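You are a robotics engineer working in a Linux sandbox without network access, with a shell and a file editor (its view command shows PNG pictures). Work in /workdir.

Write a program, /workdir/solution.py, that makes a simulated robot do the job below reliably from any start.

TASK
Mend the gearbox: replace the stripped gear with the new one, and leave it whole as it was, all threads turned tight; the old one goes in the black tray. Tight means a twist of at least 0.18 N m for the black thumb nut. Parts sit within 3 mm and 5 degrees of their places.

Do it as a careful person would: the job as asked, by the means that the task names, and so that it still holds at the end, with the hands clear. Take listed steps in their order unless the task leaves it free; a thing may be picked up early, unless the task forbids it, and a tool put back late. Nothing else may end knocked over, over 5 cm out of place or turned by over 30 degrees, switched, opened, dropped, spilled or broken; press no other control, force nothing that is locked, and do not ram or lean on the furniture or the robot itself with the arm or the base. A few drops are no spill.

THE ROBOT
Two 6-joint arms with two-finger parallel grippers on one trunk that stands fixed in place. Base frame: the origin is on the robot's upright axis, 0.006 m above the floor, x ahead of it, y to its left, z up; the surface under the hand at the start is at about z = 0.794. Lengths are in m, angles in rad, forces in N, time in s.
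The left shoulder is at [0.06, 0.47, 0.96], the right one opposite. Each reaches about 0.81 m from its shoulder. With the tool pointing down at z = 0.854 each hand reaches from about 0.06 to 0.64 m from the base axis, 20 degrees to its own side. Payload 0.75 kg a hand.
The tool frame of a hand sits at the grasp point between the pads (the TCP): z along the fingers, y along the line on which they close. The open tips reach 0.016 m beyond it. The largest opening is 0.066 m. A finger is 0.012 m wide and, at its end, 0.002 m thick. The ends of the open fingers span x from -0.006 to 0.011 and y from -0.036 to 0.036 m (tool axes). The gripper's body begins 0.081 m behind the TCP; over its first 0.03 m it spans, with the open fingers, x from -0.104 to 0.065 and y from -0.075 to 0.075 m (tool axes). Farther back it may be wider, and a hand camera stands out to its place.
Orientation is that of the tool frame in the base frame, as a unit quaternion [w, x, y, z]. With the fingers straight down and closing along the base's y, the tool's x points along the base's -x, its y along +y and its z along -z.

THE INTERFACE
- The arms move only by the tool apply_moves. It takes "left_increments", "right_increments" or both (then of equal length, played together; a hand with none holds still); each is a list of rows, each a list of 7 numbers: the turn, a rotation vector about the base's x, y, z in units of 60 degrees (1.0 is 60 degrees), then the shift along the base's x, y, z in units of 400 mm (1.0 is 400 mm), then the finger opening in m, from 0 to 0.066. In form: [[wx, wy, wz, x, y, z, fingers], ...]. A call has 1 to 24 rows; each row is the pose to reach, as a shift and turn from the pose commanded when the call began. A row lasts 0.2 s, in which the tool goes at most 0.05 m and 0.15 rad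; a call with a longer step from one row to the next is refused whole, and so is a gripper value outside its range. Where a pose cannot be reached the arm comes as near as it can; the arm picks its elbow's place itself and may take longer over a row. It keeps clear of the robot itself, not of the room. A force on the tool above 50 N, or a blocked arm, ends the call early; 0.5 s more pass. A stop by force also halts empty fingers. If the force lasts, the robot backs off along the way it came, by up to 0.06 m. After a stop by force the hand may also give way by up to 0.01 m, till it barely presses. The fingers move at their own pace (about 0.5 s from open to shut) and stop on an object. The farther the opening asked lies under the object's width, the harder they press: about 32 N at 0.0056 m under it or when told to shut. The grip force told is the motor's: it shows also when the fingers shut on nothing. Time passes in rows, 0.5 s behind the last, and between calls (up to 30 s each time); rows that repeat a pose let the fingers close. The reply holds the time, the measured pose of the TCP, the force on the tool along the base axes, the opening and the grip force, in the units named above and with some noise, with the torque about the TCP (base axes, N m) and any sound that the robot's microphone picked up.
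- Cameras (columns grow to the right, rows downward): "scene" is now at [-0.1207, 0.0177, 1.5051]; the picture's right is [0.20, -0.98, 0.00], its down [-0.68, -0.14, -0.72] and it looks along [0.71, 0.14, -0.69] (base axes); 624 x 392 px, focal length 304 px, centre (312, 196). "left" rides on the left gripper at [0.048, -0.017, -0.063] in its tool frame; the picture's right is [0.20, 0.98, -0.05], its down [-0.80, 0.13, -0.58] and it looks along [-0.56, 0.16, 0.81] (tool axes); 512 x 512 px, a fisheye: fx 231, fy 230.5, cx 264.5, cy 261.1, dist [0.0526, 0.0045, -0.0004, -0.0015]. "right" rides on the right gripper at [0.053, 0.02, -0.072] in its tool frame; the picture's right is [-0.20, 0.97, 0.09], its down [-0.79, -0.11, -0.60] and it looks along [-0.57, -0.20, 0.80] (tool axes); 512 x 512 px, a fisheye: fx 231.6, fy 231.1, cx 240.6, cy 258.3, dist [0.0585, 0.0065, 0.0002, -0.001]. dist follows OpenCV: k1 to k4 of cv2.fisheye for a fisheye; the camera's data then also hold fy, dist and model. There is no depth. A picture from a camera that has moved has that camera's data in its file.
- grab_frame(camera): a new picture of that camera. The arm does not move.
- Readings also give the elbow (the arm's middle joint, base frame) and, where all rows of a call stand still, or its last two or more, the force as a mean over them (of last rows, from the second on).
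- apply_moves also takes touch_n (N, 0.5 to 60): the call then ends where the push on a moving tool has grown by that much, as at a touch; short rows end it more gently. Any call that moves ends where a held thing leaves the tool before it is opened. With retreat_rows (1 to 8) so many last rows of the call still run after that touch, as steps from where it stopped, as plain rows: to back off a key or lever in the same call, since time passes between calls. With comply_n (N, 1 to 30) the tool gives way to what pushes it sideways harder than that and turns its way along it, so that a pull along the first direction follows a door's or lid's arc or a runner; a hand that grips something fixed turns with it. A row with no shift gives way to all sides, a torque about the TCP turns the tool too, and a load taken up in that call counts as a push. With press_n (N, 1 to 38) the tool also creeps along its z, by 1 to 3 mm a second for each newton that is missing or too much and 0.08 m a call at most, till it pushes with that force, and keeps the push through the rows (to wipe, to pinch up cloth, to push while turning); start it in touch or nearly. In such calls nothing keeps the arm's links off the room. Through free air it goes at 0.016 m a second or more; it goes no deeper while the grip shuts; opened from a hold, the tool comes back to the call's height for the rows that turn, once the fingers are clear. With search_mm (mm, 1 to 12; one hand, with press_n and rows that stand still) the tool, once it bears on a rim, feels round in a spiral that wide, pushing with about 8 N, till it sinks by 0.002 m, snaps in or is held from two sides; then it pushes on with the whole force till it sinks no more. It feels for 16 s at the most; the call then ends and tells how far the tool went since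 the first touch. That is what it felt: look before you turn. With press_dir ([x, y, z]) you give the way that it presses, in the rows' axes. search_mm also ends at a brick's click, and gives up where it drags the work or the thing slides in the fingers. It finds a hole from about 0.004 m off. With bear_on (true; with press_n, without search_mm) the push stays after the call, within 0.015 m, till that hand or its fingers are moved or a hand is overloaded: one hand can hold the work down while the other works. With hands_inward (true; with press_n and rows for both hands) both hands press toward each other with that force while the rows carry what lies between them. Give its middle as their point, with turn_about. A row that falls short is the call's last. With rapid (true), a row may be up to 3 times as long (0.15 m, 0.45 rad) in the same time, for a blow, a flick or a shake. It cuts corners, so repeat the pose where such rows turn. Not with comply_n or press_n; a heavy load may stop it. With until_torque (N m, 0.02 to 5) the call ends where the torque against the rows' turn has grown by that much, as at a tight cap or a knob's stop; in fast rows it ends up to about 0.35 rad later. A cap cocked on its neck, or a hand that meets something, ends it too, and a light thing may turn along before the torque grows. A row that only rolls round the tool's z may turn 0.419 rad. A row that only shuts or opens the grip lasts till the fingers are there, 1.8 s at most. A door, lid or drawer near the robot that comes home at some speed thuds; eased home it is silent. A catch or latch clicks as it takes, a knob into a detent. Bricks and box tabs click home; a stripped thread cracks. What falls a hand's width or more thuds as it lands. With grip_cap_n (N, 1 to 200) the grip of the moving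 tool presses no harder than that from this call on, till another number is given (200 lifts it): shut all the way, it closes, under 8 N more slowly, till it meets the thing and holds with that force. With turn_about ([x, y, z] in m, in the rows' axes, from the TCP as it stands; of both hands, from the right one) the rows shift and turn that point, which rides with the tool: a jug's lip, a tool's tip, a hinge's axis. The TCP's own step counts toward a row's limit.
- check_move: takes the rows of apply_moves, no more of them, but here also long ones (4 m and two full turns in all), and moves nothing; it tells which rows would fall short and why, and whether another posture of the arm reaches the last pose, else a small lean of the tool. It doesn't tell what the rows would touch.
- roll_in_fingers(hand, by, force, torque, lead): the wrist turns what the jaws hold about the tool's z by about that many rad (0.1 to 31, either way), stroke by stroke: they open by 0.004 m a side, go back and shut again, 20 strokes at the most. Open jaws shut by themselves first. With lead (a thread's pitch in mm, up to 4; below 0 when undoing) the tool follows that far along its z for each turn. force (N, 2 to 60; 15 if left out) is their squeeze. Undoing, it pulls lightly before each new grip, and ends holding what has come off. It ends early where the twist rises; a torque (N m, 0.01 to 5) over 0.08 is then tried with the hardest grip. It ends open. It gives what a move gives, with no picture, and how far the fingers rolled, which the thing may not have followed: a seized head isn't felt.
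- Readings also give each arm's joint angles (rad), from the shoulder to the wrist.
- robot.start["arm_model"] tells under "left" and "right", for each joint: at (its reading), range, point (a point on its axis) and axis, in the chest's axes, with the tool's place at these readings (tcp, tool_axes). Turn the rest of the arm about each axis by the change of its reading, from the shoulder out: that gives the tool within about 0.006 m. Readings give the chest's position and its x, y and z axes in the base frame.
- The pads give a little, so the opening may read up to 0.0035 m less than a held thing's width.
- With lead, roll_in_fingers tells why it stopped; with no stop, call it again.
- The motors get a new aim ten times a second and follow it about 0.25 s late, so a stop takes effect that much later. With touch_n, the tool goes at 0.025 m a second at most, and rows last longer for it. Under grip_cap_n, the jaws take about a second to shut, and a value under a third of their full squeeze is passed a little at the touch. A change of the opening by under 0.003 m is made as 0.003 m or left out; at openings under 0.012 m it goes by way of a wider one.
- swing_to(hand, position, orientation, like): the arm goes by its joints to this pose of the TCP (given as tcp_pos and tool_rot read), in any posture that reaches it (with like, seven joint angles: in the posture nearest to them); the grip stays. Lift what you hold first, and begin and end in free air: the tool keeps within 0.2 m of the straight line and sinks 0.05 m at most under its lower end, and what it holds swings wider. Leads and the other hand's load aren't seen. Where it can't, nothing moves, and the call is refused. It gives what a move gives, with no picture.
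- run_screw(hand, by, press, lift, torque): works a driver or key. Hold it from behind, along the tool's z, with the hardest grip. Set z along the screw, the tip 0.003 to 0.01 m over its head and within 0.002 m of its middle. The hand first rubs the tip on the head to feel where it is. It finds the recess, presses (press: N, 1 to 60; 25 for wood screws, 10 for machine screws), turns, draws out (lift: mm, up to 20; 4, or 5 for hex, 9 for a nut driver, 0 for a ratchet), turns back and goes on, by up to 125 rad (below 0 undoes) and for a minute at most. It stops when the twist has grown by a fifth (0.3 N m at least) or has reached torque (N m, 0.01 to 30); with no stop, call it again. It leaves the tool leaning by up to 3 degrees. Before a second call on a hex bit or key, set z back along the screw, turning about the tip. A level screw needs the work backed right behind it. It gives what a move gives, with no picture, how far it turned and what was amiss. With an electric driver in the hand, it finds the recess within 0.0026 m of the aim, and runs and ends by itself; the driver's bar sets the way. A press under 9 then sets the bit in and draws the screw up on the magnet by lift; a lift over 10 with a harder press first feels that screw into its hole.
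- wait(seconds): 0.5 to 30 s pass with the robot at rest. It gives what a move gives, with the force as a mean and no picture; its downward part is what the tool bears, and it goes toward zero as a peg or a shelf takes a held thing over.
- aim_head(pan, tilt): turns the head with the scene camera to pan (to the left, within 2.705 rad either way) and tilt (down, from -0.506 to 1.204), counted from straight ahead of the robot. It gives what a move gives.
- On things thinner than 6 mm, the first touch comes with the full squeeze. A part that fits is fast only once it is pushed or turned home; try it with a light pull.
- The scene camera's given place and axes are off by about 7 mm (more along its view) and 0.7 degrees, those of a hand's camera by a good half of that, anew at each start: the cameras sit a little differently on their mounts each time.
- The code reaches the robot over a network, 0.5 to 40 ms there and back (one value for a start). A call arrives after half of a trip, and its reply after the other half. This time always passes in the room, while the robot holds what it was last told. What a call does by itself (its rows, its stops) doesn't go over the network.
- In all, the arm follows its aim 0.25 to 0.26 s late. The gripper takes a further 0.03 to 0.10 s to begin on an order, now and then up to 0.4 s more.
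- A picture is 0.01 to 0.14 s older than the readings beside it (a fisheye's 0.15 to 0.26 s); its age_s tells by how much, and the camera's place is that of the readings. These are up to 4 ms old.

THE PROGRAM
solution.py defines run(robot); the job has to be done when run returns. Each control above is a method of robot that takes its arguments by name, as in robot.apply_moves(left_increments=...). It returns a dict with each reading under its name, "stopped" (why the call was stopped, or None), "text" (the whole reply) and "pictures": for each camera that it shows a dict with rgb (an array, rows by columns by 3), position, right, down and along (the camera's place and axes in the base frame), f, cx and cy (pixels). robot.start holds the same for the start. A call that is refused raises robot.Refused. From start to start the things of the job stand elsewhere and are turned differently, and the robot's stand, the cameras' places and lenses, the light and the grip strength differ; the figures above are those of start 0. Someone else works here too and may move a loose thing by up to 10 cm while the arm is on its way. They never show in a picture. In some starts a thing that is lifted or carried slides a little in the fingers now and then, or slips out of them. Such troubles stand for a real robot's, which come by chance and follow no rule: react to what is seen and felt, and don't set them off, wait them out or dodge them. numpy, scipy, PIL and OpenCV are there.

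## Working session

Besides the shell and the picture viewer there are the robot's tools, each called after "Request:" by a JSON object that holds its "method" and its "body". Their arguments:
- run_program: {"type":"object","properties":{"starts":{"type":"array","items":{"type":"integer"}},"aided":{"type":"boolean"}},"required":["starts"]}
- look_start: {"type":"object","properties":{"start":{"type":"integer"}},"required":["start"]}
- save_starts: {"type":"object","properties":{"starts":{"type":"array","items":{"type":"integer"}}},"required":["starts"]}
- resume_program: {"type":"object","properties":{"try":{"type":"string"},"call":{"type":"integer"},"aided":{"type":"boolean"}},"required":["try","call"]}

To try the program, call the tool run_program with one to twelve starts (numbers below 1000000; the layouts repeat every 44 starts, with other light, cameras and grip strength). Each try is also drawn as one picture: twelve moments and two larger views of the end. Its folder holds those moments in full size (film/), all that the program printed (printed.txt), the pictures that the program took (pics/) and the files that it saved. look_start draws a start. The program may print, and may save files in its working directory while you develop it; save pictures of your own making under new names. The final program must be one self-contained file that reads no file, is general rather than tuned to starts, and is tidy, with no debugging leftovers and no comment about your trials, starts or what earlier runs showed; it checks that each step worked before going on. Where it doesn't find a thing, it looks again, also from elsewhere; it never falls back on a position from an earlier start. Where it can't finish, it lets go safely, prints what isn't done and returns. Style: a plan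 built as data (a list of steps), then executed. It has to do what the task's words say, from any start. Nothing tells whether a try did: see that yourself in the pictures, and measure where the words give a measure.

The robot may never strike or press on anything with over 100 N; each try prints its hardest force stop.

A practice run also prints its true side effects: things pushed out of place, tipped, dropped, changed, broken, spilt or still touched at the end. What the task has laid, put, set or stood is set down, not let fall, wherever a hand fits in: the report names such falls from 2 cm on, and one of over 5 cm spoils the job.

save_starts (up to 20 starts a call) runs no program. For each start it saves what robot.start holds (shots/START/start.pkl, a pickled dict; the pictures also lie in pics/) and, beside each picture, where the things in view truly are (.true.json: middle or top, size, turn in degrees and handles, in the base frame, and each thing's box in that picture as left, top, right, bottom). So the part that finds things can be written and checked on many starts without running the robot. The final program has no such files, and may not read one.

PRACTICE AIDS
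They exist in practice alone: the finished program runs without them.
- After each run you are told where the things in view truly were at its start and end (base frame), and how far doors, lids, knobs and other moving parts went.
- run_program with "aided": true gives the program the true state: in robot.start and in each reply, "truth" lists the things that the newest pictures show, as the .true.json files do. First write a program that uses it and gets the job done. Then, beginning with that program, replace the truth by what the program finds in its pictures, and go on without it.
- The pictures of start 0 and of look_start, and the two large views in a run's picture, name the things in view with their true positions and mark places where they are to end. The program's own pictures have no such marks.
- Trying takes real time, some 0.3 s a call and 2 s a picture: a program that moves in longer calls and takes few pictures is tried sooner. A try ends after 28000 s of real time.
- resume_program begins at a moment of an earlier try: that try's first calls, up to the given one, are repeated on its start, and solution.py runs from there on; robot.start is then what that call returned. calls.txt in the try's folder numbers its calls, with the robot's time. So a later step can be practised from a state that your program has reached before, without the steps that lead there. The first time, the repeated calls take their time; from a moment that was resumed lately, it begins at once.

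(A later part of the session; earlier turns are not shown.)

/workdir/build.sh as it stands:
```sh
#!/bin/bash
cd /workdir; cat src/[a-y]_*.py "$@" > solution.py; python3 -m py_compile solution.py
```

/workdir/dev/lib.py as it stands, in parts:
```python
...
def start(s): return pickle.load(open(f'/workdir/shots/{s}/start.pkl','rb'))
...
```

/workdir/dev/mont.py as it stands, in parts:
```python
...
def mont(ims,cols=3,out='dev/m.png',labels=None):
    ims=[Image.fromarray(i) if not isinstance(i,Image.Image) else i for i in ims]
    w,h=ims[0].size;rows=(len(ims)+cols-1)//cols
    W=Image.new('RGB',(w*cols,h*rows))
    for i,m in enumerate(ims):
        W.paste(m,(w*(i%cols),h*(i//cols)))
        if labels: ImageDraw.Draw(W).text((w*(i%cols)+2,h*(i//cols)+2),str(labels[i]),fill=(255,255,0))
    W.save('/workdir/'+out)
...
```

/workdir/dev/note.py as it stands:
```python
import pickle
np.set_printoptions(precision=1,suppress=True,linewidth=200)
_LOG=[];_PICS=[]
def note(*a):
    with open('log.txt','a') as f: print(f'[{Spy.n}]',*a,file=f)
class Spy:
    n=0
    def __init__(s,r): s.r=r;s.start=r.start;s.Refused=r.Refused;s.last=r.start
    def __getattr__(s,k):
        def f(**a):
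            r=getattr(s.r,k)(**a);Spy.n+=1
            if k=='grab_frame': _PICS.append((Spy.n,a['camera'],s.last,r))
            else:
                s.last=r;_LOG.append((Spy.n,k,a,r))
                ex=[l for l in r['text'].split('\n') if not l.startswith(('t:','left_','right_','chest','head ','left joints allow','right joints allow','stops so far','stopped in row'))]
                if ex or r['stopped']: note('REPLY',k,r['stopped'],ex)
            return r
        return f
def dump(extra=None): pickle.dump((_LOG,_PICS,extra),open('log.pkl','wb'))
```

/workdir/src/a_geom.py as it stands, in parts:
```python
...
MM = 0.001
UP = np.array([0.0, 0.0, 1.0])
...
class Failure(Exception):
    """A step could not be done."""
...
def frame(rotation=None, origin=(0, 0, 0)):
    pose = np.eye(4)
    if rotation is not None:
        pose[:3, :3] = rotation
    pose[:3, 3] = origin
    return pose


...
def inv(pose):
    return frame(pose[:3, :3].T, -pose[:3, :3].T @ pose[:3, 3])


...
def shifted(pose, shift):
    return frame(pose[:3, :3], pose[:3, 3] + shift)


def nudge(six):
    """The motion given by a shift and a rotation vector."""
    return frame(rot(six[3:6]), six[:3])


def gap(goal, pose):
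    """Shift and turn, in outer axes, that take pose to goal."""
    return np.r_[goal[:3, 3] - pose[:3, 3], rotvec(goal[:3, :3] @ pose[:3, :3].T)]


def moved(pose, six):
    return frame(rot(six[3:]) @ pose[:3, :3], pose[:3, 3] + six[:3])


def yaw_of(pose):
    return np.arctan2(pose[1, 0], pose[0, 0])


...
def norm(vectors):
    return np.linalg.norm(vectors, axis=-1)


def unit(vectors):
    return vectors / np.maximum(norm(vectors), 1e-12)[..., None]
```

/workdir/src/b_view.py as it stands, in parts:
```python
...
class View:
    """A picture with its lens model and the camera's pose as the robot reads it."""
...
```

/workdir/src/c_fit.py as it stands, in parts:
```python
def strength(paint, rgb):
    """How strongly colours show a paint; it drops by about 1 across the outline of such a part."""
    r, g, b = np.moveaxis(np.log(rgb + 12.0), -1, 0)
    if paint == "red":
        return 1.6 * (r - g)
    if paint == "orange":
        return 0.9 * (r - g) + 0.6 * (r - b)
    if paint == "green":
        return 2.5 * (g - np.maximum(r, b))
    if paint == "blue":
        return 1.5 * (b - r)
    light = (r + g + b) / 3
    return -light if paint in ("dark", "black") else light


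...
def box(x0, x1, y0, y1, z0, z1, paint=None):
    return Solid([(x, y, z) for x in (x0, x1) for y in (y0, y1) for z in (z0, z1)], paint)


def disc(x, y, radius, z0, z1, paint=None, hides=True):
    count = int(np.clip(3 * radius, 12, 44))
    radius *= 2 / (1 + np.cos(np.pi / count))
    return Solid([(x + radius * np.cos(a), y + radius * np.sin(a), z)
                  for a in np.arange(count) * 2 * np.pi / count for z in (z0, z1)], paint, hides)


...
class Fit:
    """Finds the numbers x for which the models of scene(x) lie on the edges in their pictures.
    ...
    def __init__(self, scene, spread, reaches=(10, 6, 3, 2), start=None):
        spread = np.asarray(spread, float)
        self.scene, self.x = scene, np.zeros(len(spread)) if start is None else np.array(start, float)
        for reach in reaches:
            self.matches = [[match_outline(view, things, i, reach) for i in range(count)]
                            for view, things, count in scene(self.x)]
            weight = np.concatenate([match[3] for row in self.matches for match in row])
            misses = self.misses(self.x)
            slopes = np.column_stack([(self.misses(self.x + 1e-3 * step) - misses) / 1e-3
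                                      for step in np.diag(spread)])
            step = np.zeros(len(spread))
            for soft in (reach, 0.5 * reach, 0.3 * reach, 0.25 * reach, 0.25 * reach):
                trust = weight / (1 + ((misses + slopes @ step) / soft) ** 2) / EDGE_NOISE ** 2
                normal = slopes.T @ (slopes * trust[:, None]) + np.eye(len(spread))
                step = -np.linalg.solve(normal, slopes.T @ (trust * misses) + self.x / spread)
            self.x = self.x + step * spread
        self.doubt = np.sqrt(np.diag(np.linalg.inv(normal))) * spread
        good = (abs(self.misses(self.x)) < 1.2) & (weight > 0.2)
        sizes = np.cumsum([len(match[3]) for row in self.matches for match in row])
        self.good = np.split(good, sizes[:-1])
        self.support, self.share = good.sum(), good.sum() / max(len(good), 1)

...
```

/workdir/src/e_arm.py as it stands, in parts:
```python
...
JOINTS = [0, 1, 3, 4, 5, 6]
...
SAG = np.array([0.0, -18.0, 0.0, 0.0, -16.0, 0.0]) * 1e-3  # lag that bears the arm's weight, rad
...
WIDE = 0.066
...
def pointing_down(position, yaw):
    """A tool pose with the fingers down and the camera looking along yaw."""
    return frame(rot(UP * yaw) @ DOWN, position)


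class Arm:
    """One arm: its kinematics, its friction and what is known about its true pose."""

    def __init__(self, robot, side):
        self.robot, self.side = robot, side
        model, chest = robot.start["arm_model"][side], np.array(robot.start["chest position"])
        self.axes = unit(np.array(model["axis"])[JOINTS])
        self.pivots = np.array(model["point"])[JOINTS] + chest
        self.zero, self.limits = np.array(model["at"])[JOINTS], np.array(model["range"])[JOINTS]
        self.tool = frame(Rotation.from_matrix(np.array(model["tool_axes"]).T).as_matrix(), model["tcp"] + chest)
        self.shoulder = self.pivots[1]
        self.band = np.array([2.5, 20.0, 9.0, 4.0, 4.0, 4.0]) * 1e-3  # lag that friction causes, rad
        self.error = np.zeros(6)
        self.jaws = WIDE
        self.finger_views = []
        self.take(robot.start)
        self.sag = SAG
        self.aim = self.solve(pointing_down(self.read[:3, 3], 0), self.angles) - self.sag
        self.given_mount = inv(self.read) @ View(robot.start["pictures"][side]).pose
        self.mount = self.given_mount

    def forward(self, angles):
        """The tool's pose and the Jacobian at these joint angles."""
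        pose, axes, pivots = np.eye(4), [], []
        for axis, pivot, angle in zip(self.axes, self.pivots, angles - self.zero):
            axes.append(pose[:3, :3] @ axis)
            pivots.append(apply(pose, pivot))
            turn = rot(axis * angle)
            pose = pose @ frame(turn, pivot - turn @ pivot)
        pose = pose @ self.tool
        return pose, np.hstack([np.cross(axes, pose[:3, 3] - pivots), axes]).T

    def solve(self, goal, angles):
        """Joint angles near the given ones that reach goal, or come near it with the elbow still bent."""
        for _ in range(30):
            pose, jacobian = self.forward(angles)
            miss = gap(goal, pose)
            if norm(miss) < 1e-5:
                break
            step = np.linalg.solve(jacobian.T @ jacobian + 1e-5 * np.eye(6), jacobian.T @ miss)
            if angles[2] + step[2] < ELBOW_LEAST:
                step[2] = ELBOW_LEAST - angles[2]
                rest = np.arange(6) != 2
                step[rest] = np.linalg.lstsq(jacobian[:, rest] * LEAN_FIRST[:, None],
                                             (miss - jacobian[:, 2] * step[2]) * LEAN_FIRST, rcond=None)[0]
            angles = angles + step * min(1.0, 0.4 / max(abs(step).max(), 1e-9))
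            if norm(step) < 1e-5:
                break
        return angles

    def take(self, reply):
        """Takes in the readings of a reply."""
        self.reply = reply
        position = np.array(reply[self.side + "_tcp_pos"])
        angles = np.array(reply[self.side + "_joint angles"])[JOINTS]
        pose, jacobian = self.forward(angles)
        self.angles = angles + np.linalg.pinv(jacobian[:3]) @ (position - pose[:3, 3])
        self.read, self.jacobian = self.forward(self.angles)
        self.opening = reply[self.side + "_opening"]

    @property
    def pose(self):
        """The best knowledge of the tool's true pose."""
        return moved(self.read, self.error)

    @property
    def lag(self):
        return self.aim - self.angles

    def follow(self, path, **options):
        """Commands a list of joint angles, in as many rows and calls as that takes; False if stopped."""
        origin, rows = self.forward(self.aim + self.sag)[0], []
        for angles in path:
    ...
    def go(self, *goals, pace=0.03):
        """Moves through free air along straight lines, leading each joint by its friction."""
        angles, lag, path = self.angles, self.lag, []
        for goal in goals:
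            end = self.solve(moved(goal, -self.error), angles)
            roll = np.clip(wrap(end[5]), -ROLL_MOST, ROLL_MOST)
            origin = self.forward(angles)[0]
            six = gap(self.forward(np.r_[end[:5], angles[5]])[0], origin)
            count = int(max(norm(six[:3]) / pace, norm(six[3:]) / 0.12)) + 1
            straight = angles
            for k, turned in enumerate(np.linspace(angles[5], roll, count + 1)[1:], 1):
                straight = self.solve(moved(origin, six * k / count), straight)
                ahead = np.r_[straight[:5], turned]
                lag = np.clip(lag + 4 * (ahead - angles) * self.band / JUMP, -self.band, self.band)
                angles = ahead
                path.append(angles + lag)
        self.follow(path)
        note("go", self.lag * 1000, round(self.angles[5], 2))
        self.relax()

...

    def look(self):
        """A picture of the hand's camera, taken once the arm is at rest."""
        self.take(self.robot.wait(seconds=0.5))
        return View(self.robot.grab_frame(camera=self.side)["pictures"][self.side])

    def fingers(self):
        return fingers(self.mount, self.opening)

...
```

View /workdir/dev/m.png

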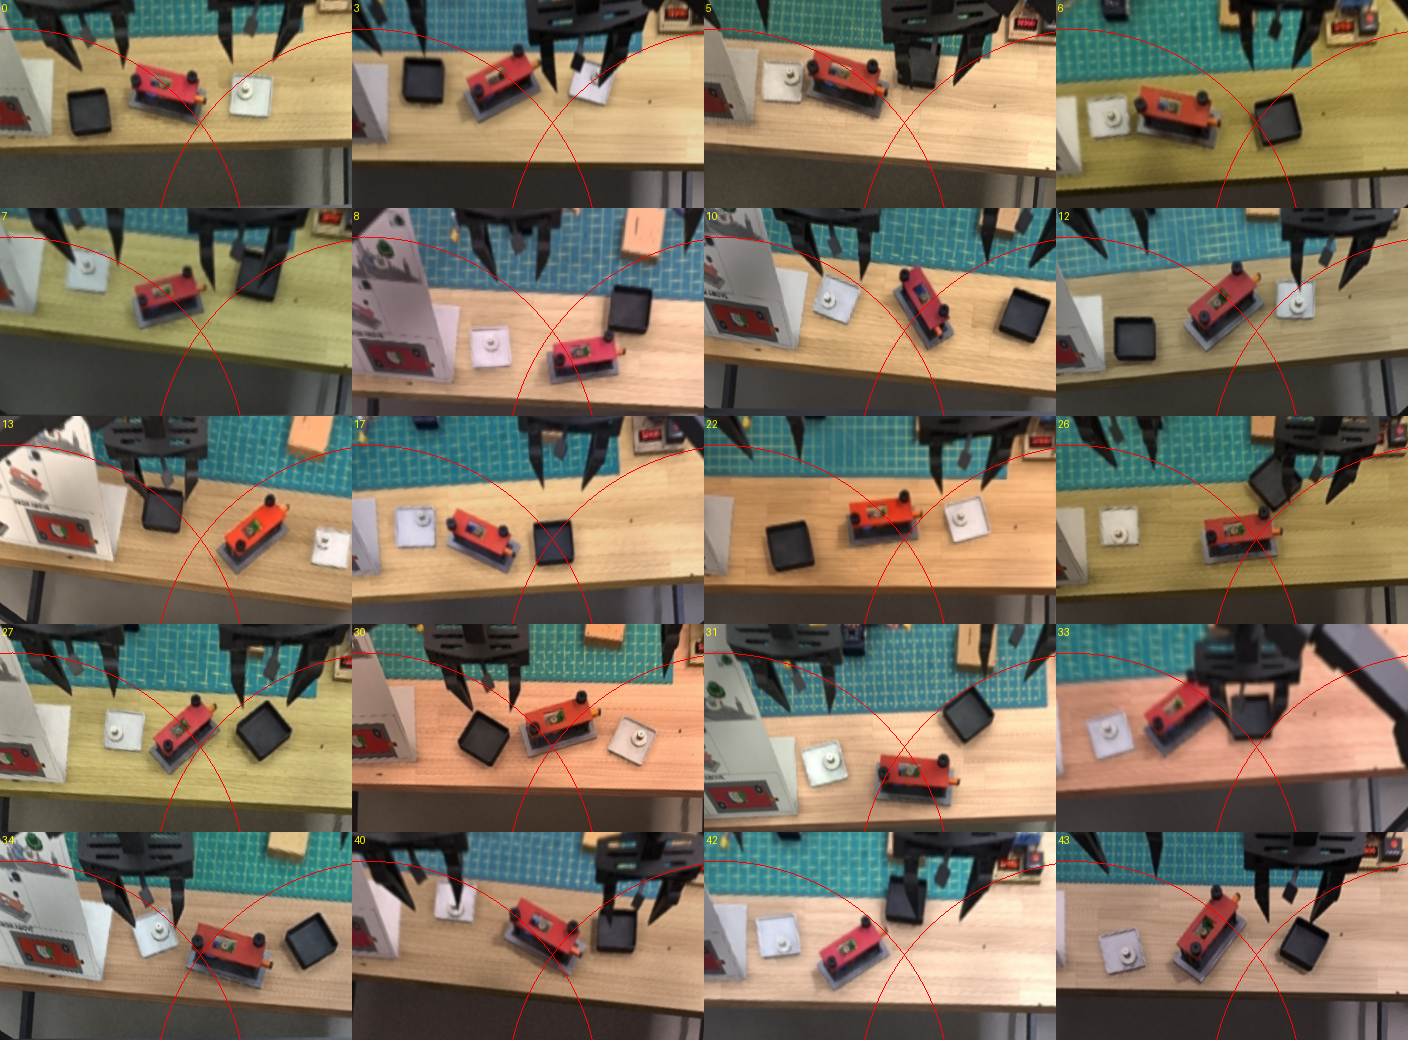

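```bash
cd /workdir
python3 - <<'E'
s=open('src/c_fit.py').read()
s=s.replace("        self.doubt = np.sqrt(np.diag(np.linalg.inv(normal))) * spread\n","        self.covariance = np.linalg.inv(normal) * np.outer(spread, spread)\n")
s=s.replace('''        self.good = np.split(good, sizes[:-1])
''','''        self.supports = [part.sum() for part in np.split(good, sizes[:-1])]
        self.shares = [part.sum() / max(len(part), 12) for part in np.split(good, sizes[:-1])]
''').replace("max(len(good), 1)","max(len(good), 12)")
open('src/c_fit.py','w').write(s)
s=open('dev/dims.py').read()
s=s.replace("f.doubt","np.sqrt(np.diag(f.covariance))")
open('dev/dims.py','w').write(s)
s=open('src/a_geom.py').read()
s=s.replace("def yaw_of(",'''def sized(pose, size):
    """A pose within a model, for that model at the given size."""
    return frame(pose[:3, :3], pose[:3, 3] * size)


def yaw_of(''')
open('src/a_geom.py','w').write(s)

s=open('src/d_models.py').read()
s+='''def gear(pinion, paint):
    return [disc(0, 0, 19.9, 0, 6, paint), disc(0, 0, pinion, 6, 18, paint),
            disc(0, 0, pinion, 17.99, 18, "light", False)]


def tray(height, paint):
    return [box(-48.5, 48.5, -48.5, 48.5, 0, height, paint)]


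STUDS = [(-64, -19), (60, 19)]
SHAFTS = [(-38, 6), (-10, 6), (18, 6)]
BODY = [box(-89, 89, -40.8, 40.8, 0, 10, "any"), box(-76, 76, -29, 29, 10, 13, "dark"),
        disc(66, -24, 4, 13, 47, "dark"), disc(-68, 23, 4, 13, 47, "dark"),
        box(-73, -55, -5, 17, 13, 45), box(48, 76, -18, -1, 13, 40),
        disc(-38, 6, 19.9, 14, 20, "blue"), disc(-38, 6, 7.9, 20, 32, "blue"),
        *[disc(x, y, 7, 13, 47, "dark") for x, y in STUDS], *[disc(x, y, 2.6, 47, 59) for x, y in STUDS]]
COVER = [box(-76, -34, -29, 29, 0, 5, "red"), box(14.5, 76, -29, 29, 0, 5, "red"),
         box(-34, 14.5, -29, -16, 0, 5, "red"), box(-34, 14.5, 16, 29, 0, 5, "red")]
NUT = [disc(0, 0, 12.5, 4.7, 14, "black"), disc(0, 0, 7, 0, 4.7), disc(0, 0, 3.1, 13.99, 14, "black", False)]
ROD = [box(-46.3, 40, -5, 5, 0, 10.7, "orange"), box(40, 46.3, -5, 5, 0, 10.7, "black")]
BLACK_TRAY, WHITE_TRAY = tray(24, "black"), tray(10, "white")


'''
open('src/d_models.py','w').write(s)
s=open('src/c_fit.py').read()
s=s.replace('''    light = (r''','''    if paint == "white":
        return 2 * np.minimum(b, r) - r
    light = (r''')
open('src/c_fit.py','w').write(s)

s=open('src/e_arm.py').read()
a=s.index('    def __init__');b=s.index('    def forward')
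s=s[:a]+'''    def __init__(self, robot, side, unknowns):
        self.robot, self.side = robot, side
        self.offset, self.bend, self.play = unknowns.reshape(3, 6)  # kept up to date by World
        model, chest = robot.start["arm_model"][side], np.array(robot.start["chest position"])
        self.axes = unit(np.array(model["axis"])[JOINTS])
        self.pivots = np.array(model["point"])[JOINTS] + chest
        self.zero = np.array(model["at"])[JOINTS]
        self.tool = frame(Rotation.from_matrix(np.array(model["tool_axes"]).T).as_matrix(), model["tcp"] + chest)
        self.shoulder = self.pivots[1]
        self.hand_length = norm(self.tool[:3, 3] - self.pivots[4])
        self.undoing = -np.sign(self.axes[5] @ self.tool[:3, 2])  # the way the last joint undoes a nut
        self.band = np.array([2.5, 20.0, 9.0, 4.0, 4.0, 4.0]) * 1e-3  # lag that friction causes, rad
        self.jaws = WIDE
        self.take(robot.start)
        self.sag = SAG
        self.aim = self.solve(pointing_down(self.pose[:3, 3], 0), self.angles) - self.sag
        self.bracket = inv(self.pose) @ View(robot.start["pictures"][side]).pose

'''+s[b:]
s=s.replace("pose, jacobian = self.forward(angles)\n            miss = gap(goal, pose)","pose, jacobian = self.forward(angles + self.offset)\n            miss = gap(goal, moved(pose, self.play))")
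s=s.replace("        self.read, self.jacobian = self.forward(self.angles)\n","        self.jacobian = jacobian\n")
s=s.replace('''    @property
    def pose(self):
        """The best knowledge of the tool's true pose."""
        return moved(self.read, self.error)
''','''    def pose_at(self, angles):
        """The best knowledge of the tool's true pose at these readings."""
        return moved(self.forward(angles + self.offset)[0], self.play)

    @property
    def pose(self):
        return self.pose_at(self.angles)

    @property
    def mount(self):
        """The camera's true pose in the tool's axes."""
        return nudge(self.bend) @ self.bracket
''')
s=s.replace("end = self.solve(moved(goal, -self.error), angles)","end = self.solve(goal, angles)").replace("origin = self.forward(angles)[0]\n            six = gap(self.forward(np.r_[end[:5], angles[5]])[0], origin)","origin = self.pose_at(angles)\n            six = gap(self.pose_at(np.r_[end[:5], angles[5]]), origin)")
a=s.index('    def look(')
s=s[:a]+'''    def snap(self):
        """A picture of the hand's camera with the readings that go with it, taken at rest."""
        self.take(self.robot.wait(seconds=0.5))
        return Shot(View(self.robot.grab_frame(camera=self.side)["pictures"][self.side]), self.angles, self.opening)

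    def calibrate(self, shots):
        """Finds where the camera truly sits from the fingers' outlines."""
        fit = Fit(lambda x: [(shot.view, fingers(moved(self.bracket, x), shot.opening), 2) for shot in shots],
                  [4 * MM] * 3 + [0.002] * 3, (45, 30, 16, 8, 4, 2, 2))
        note("calibrate", self.side, fit.x * 1000, fit.share)
        if fit.share < 0.5:
            raise Failure(f"the {self.side} camera does not show the fingers")
        self.bracket = moved(self.bracket, fit.x)


'''
s=s.replace("class Arm:",'Shot = namedtuple("Shot", "view angles opening")\n\n\nclass Arm:')
open('src/e_arm.py','w').write(s)
s=open('src/a_geom.py').read()
s="from collections import namedtuple\n\n"+s
open('src/a_geom.py','w').write(s)
E
cat > dev/exp5.py <<'E'
def run(robot):
    robot=Spy(robot)
    try: main(robot)
    finally: dump((robot.start,EXTRA))
EXTRA={}
def main(robot):
    T={t['name']:t for t in robot.start['truth'] if 'centre' in t}
    A={s:Arm(robot,s,np.zeros(18)) for s in('left','right')}
    def way(a):
        s=np.sign(a.shoulder[1]);return [pointing_down((.30,s*.2,1.15),-s*.8),pointing_down((.30,s*.47,1.15),0)]
    for a in A.values():
        a.go(shifted(a.pose,UP*(1.15-a.pose[2,3])),way(a)[1]);EXTRA[a.side]=[]
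    robot.aim_head(pan=0,tilt=.95);r=robot.grab_frame(camera='scene');T.update({t['name']:t for t in r['truth'] if 'centre' in t});EXTRA['T']=T
    g=np.array(T['gearbox']['centre']);w=np.array(T['white spares tray']['centre'])
    for a in A.values():
        out=unit((g-a.shoulder)*[1,1,0]);az=np.arctan2(out[1],out[0]);side=np.cross(UP,out)
        c=a.shoulder*[1,1,0]+out*min(norm((g-a.shoulder)[:2]),.58)+UP*.8
        a.go(way(a)[0])
        for back,across,h,turn,lean in[(.03,0,.17,0,0),(.02,.05,.12,-2.1,0),(.06,0,.12,2.1,0),(0,-.05,.12,0,.35)]:
            p=pointing_down(c-out*back+side*across+UP*h,az+turn);a.go(moved(p,np.r_[0,0,0,-side*lean]));s=a.snap();EXTRA[a.side].append((Spy.n,s.angles,s.opening))
        for n in('white spares tray','black tray'):
            w=np.array(T[n]['centre'])
            if min(A.values(),key=lambda b:norm(b.shoulder-w)) is a:
                a.go(pointing_down(w*[1,1,0]+UP*.92,-np.sign(a.shoulder[1])*1.2));s=a.snap();EXTRA[n]=(a.side,Spy.n,s.angles,s.opening)
        a.go(*way(a))
E
./build.sh dev/note.py dev/exp5.py
```

```text
(no output)
```

Request:
{"method": "run_program", "body": {"starts": [12,33,8,42], "aided": true}}

```text
start 12: the program ran to its end; ended at 69 s after 40 calls; force stops 0; side effects: none; picture: runs/014_start12/film.png
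truly, at the start (base frame, m): gearbox middle [0.473, 0.083, 0.822], turned -49.0 degrees; blue gear middle [0.451, 0.118, 0.815], turned -49.0 degrees; new gear middle [0.498, -0.103, 0.804], turned 156.0 degrees; green gear middle [0.49, 0.072, 0.83], turned -49.0 degrees; orange pusher rod middle [0.504, 0.031, 0.834], turned -49.0 degrees; red gearbox cover middle [0.473, 0.083, 0.843], turned -49.0 degrees; black thumb nut middle [0.413, 0.121, 0.855], turned 145.0 degrees; black thumb nut middle [0.53, 0.047, 0.854], turned -169.0 degrees; stripped gear middle [0.471, 0.095, 0.823], turned -49.0 degrees; black tray top [0.402, 0.301, 0.794], turned -89.0 degrees; black tray middle [0.402, 0.301, 0.802], turned -89.0 degrees; white spares tray middle [0.514, -0.097, 0.795], turned -90.0 degrees; gearbox leaflet middle [0.409, 0.595, 0.923], turned -86.0 degrees
truly, at the end (base frame, m): gearbox middle [0.473, 0.083, 0.822], turned -49.0 degrees; blue gear middle [0.451, 0.118, 0.815], turned -49.0 degrees; new gear middle [0.498, -0.103, 0.804], turned 156.0 degrees; green gear middle [0.49, 0.072, 0.83], turned -49.0 degrees; orange pusher rod middle [0.504, 0.031, 0.834], turned -49.0 degrees; red gearbox cover middle [0.473, 0.083, 0.843], turned -49.0 degrees; black thumb nut middle [0.413, 0.121, 0.855], turned 145.0 degrees; black thumb nut middle [0.53, 0.047, 0.854], turned -169.0 degrees; stripped gear middle [0.471, 0.095, 0.823], turned -49.0 degrees; black tray top [0.402, 0.301, 0.794], turned -89.0 degrees; gearbox leaflet middle [0.409, 0.595, 0.923], turned -86.0 degrees; black tray middle [0.402, 0.301, 0.802], turned -89.0 degrees
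truly, parts that move: charge current dial turns from 0 (shut) to 250 (open) degrees: 211.7 at the start, 211.7 to 211.7 on the way, 211.7 at the end; upper feed lip turns from 0 (shut) to 10 (open) degrees: -0 at the start, -0 to -0 on the way, -0 at the end; charger start button slides from 0 (shut) to 2 (open) mm: -0 at the start, -0 to -0 on the way, -0 at the end; left flywheel turns from 0 (shut) to 360 (open) degrees: 0 at the start, 0 to 0 on the way, 0 at the end; right flywheel turns from 0 (shut) to 360 (open) degrees: 0 at the start, 0 to 0 on the way, 0 at the end

start 33: the program ran to its end; ended at 75 s after 40 calls; force stops 0; side effects: none; picture: runs/014_start33/film.png
truly, at the start (base frame, m): gearbox middle [0.472, 0.184, 0.839], turned -52.0 degrees; new gear middle [0.447, 0.366, 0.821], turned 101.0 degrees; green gear middle [0.488, 0.174, 0.846], turned -52.0 degrees; orange pusher rod middle [0.5, 0.134, 0.85], turned -52.0 degrees; red gearbox cover middle [0.472, 0.184, 0.859], turned -52.0 degrees; black thumb nut middle [0.417, 0.223, 0.87], turned 155.0 degrees; black thumb nut middle [0.525, 0.148, 0.869], turned -101.0 degrees; stripped gear middle [0.471, 0.196, 0.839], turned -52.0 degrees; black tray top [0.476, 0.012, 0.812], turned -86.0 degrees; black tray middle [0.476, 0.012, 0.82], turned -86.0 degrees; white spares tray middle [0.435, 0.363, 0.813], turned -74.0 degrees; gearbox leaflet middle [0.414, 0.7, 0.941], turned -85.0 degrees; yellow pack main plug middle [0.688, 0.528, 0.816], turned 75.0 degrees; charge current dial middle [0.745, 0.368, 0.843], turned to 13.9 degrees (shut 0.0, open 250.0)
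truly, at the end (base frame, m): gearbox middle [0.472, 0.184, 0.839], turned -52.0 degrees; blue gear middle [0.453, 0.218, 0.832], turned -52.0 degrees; new gear middle [0.447, 0.366, 0.821], turned 101.0 degrees; green gear middle [0.488, 0.174, 0.846], turned -52.0 degrees; orange pusher rod middle [0.5, 0.134, 0.85], turned -52.0 degrees; red gearbox cover middle [0.472, 0.184, 0.859], turned -52.0 degrees; black thumb nut middle [0.417, 0.223, 0.87], turned 155.0 degrees; black thumb nut middle [0.525, 0.148, 0.869], turned -101.0 degrees; stripped gear middle [0.471, 0.196, 0.839], turned -52.0 degrees; black tray top [0.476, 0.012, 0.812], turned -86.0 degrees; gearbox leaflet middle [0.414, 0.7, 0.941], turned -85.0 degrees; white spares tray middle [0.435, 0.363, 0.813], turned -74.0 degrees
truly, parts that move: charge current dial turns from 0 (shut) to 250 (open) degrees: 13.9 at the start, 13.9 to 13.9 on the way, 13.9 at the end; upper feed lip turns from 0 (shut) to 10 (open) degrees: -0 at the start, -0 to -0 on the way, -0 at the end; left flywheel turns from 0 (shut) to 360 (open) degrees: 0 at the start, 0 to 0 on the way, 0 at the end; right flywheel turns from 0 (shut) to 360 (open) degrees: 0 at the start, 0 to 0 on the way, 0 at the end; magazine follower slides from 0 (shut) to 70 (open) mm: -0 at the start, -0 to -0 on the way, -0 at the end; rev button slides from 0 (shut) to 2 (open) mm: -0 at the start, -0 to -0 on the way, -0 at the end

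start 8: the program ran to its end; ended at 69 s after 40 calls; force stops 0; side effects: none; picture: runs/014_start8/film.png
truly, at the start (base frame, m): gearbox middle [0.332, -0.083, 0.832], turned -81.0 degrees; blue gear middle [0.333, -0.046, 0.825], turned -81.0 degrees; new gear middle [0.382, 0.144, 0.816], turned 167.0 degrees; green gear middle [0.34, -0.099, 0.839], turned -81.0 degrees; orange pusher rod middle [0.331, -0.136, 0.842], turned -81.0 degrees; red gearbox cover middle [0.332, -0.083, 0.851], turned -81.0 degrees; black thumb nut middle [0.306, -0.025, 0.86], turned -95.0 degrees; black thumb nut middle [0.359, -0.136, 0.859], turned -81.0 degrees; stripped gear middle [0.337, -0.072, 0.832], turned -81.0 degrees; black tray top [0.458, -0.198, 0.809], turned 173.0 degrees; white spares tray middle [0.371, 0.145, 0.809], turned -86.0 degrees; black tray middle [0.458, -0.198, 0.817], turned 173.0 degrees; charge current dial middle [0.683, 0.066, 0.839], turned to 136.4 degrees (shut 0.0, open 250.0); yellow pack main plug middle [0.646, 0.233, 0.811], turned 68.0 degrees; balance charger middle [0.702, 0.064, 0.821], turned -96.0 degrees; gearbox leaflet middle [0.401, 0.441, 0.936], turned -96.0 degrees
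truly, at the end (base frame, m): gearbox middle [0.332, -0.083, 0.832], turned -81.0 degrees; blue gear middle [0.333, -0.046, 0.825], turned -81.0 degrees; new gear middle [0.382, 0.144, 0.816], turned 167.0 degrees; green gear middle [0.34, -0.099, 0.839], turned -81.0 degrees; orange pusher rod middle [0.331, -0.136, 0.842], turned -81.0 degrees; red gearbox cover middle [0.332, -0.083, 0.851], turned -81.0 degrees; black thumb nut middle [0.306, -0.025, 0.86], turned -95.0 degrees; black thumb nut middle [0.359, -0.136, 0.859], turned -81.0 degrees; stripped gear middle [0.337, -0.072, 0.832], turned -81.0 degrees; black tray top [0.458, -0.198, 0.809], turned 173.0 degrees; gearbox leaflet middle [0.401, 0.441, 0.936], turned -96.0 degrees; left flywheel middle [0.612, -0.483, 0.852], turned to 0.0 degrees (shut 0.0, open 360.0); right flywheel middle [0.61, -0.523, 0.852], turned to 0.0 degrees (shut 0.0, open 360.0); marker pen middle [0.577, 0.42, 0.816], turned -81.0 degrees
truly, parts that move: charge current dial turns from 0 (shut) to 250 (open) degrees: 136.4 at the start, 136.4 to 136.4 on the way, 136.4 at the end; left flywheel turns from 0 (shut) to 360 (open) degrees: 0 at the start, 0 to 0 on the way, 0 at the end; right flywheel turns from 0 (shut) to 360 (open) degrees: 0 at the start, 0 to 0 on the way, 0 at the end; upper feed lip turns from 0 (shut) to 10 (open) degrees: -0 at the start, -0 to -0 on the way, -0 at the end; magazine follower slides from 0 (shut) to 68 (open) mm: -0 at the start, -0 to -0 on the way, -0 at the end

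start 42: the program ran to its end; ended at 71 s after 40 calls; force stops 0; side effects: none; picture: runs/014_start42/film.png
truly, at the start (base frame, m): gearbox middle [0.409, 0.119, 0.825], turned -57.0 degrees; blue gear middle [0.394, 0.152, 0.818], turned -57.0 degrees; new gear middle [0.443, 0.293, 0.809], turned 49.0 degrees; green gear middle [0.423, 0.108, 0.832], turned -57.0 degrees; orange pusher rod middle [0.43, 0.07, 0.835], turned -57.0 degrees; red gearbox cover middle [0.409, 0.119, 0.843], turned -57.0 degrees; black thumb nut middle [0.361, 0.16, 0.853], turned -153.0 degrees; black thumb nut middle [0.455, 0.081, 0.853], turned 47.0 degrees; stripped gear middle [0.409, 0.13, 0.825], turned -57.0 degrees; black tray top [0.55, -0.015, 0.803], turned -97.0 degrees; white spares tray middle [0.467, 0.306, 0.801], turned -82.0 degrees; gearbox leaflet middle [0.457, 0.599, 0.929], turned -91.0 degrees; black tray middle [0.55, -0.015, 0.81], turned -97.0 degrees; charge current dial middle [0.742, 0.275, 0.831], turned to 72.2 degrees (shut 0.0, open 250.0); yellow pack main plug middle [0.7, 0.441, 0.804], turned 70.0 degrees; balance charger middle [0.761, 0.274, 0.813], turned -94.0 degrees
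truly, at the end (base frame, m): gearbox middle [0.409, 0.119, 0.825], turned -57.0 degrees; blue gear middle [0.394, 0.152, 0.818], turned -57.0 degrees; new gear middle [0.443, 0.293, 0.809], turned 49.0 degrees; green gear middle [0.423, 0.108, 0.832], turned -57.0 degrees; orange pusher rod middle [0.43, 0.07, 0.835], turned -57.0 degrees; red gearbox cover middle [0.409, 0.119, 0.843], turned -57.0 degrees; black thumb nut middle [0.361, 0.16, 0.853], turned -153.0 degrees; black thumb nut middle [0.455, 0.081, 0.853], turned 47.0 degrees; stripped gear middle [0.409, 0.13, 0.825], turned -57.0 degrees; black tray top [0.55, -0.015, 0.803], turned -97.0 degrees; gearbox leaflet middle [0.457, 0.599, 0.929], turned -91.0 degrees; white spares tray middle [0.467, 0.306, 0.801], turned -82.0 degrees
truly, parts that move: charge current dial turns from 0 (shut) to 250 (open) degrees: 72.2 at the start, 72.2 to 72.2 on the way, 72.2 at the end; upper feed lip turns from 0 (shut) to 10 (open) degrees: -0 at the start, -0 to -0 on the way, -0 at the end; left flywheel turns from 0 (shut) to 360 (open) degrees: 0 at the start, 0 to 0 on the way, 0 at the end; right flywheel turns from 0 (shut) to 360 (open) degrees: 0 at the start, 0 to 0 on the way, 0 at the end
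```

```bash
cd /workdir; grep -h REPLY runs/014*/log.txt | cut -c1-200 | head -5; cat > dev/tmp.py <<'E'
from lib import *
rows=[]
for s in(12,33,8,42):
    L,P,(st,ex)=pickle.load(open(f'/workdir/runs/014_start{s}/log.pkl','rb'));P={n:r['pictures'][c]['rgb'] for n,c,l,r in P}
    rows.append(np.hstack([list(P.values())[0][40:340],P[ex['white spares tray'][1]][:300,60:460],P[ex['black tray'][1]][:300,60:460]]))
mont(rows,1)
E
python3 dev/tmp.py
```

```text
[2] REPLY apply_moves None ['right hand out of reach, approached as far as the arm can: row 5 (row 5: joint 5 at its end (1 is at the shoulder); short by 0.005 m and 0.0 rad)']
[2] REPLY apply_moves None ['right hand out of reach, approached as far as the arm can: row 3 (row 3: joint 5 at its end (1 is at the shoulder); short by 0.003 m and 0.0 rad)']
[1] REPLY apply_moves None ['left hand out of reach, approached as far as the arm can: row 6 (row 6: the arm is stretched; short by 0.01 m and 0.017 rad)']
```

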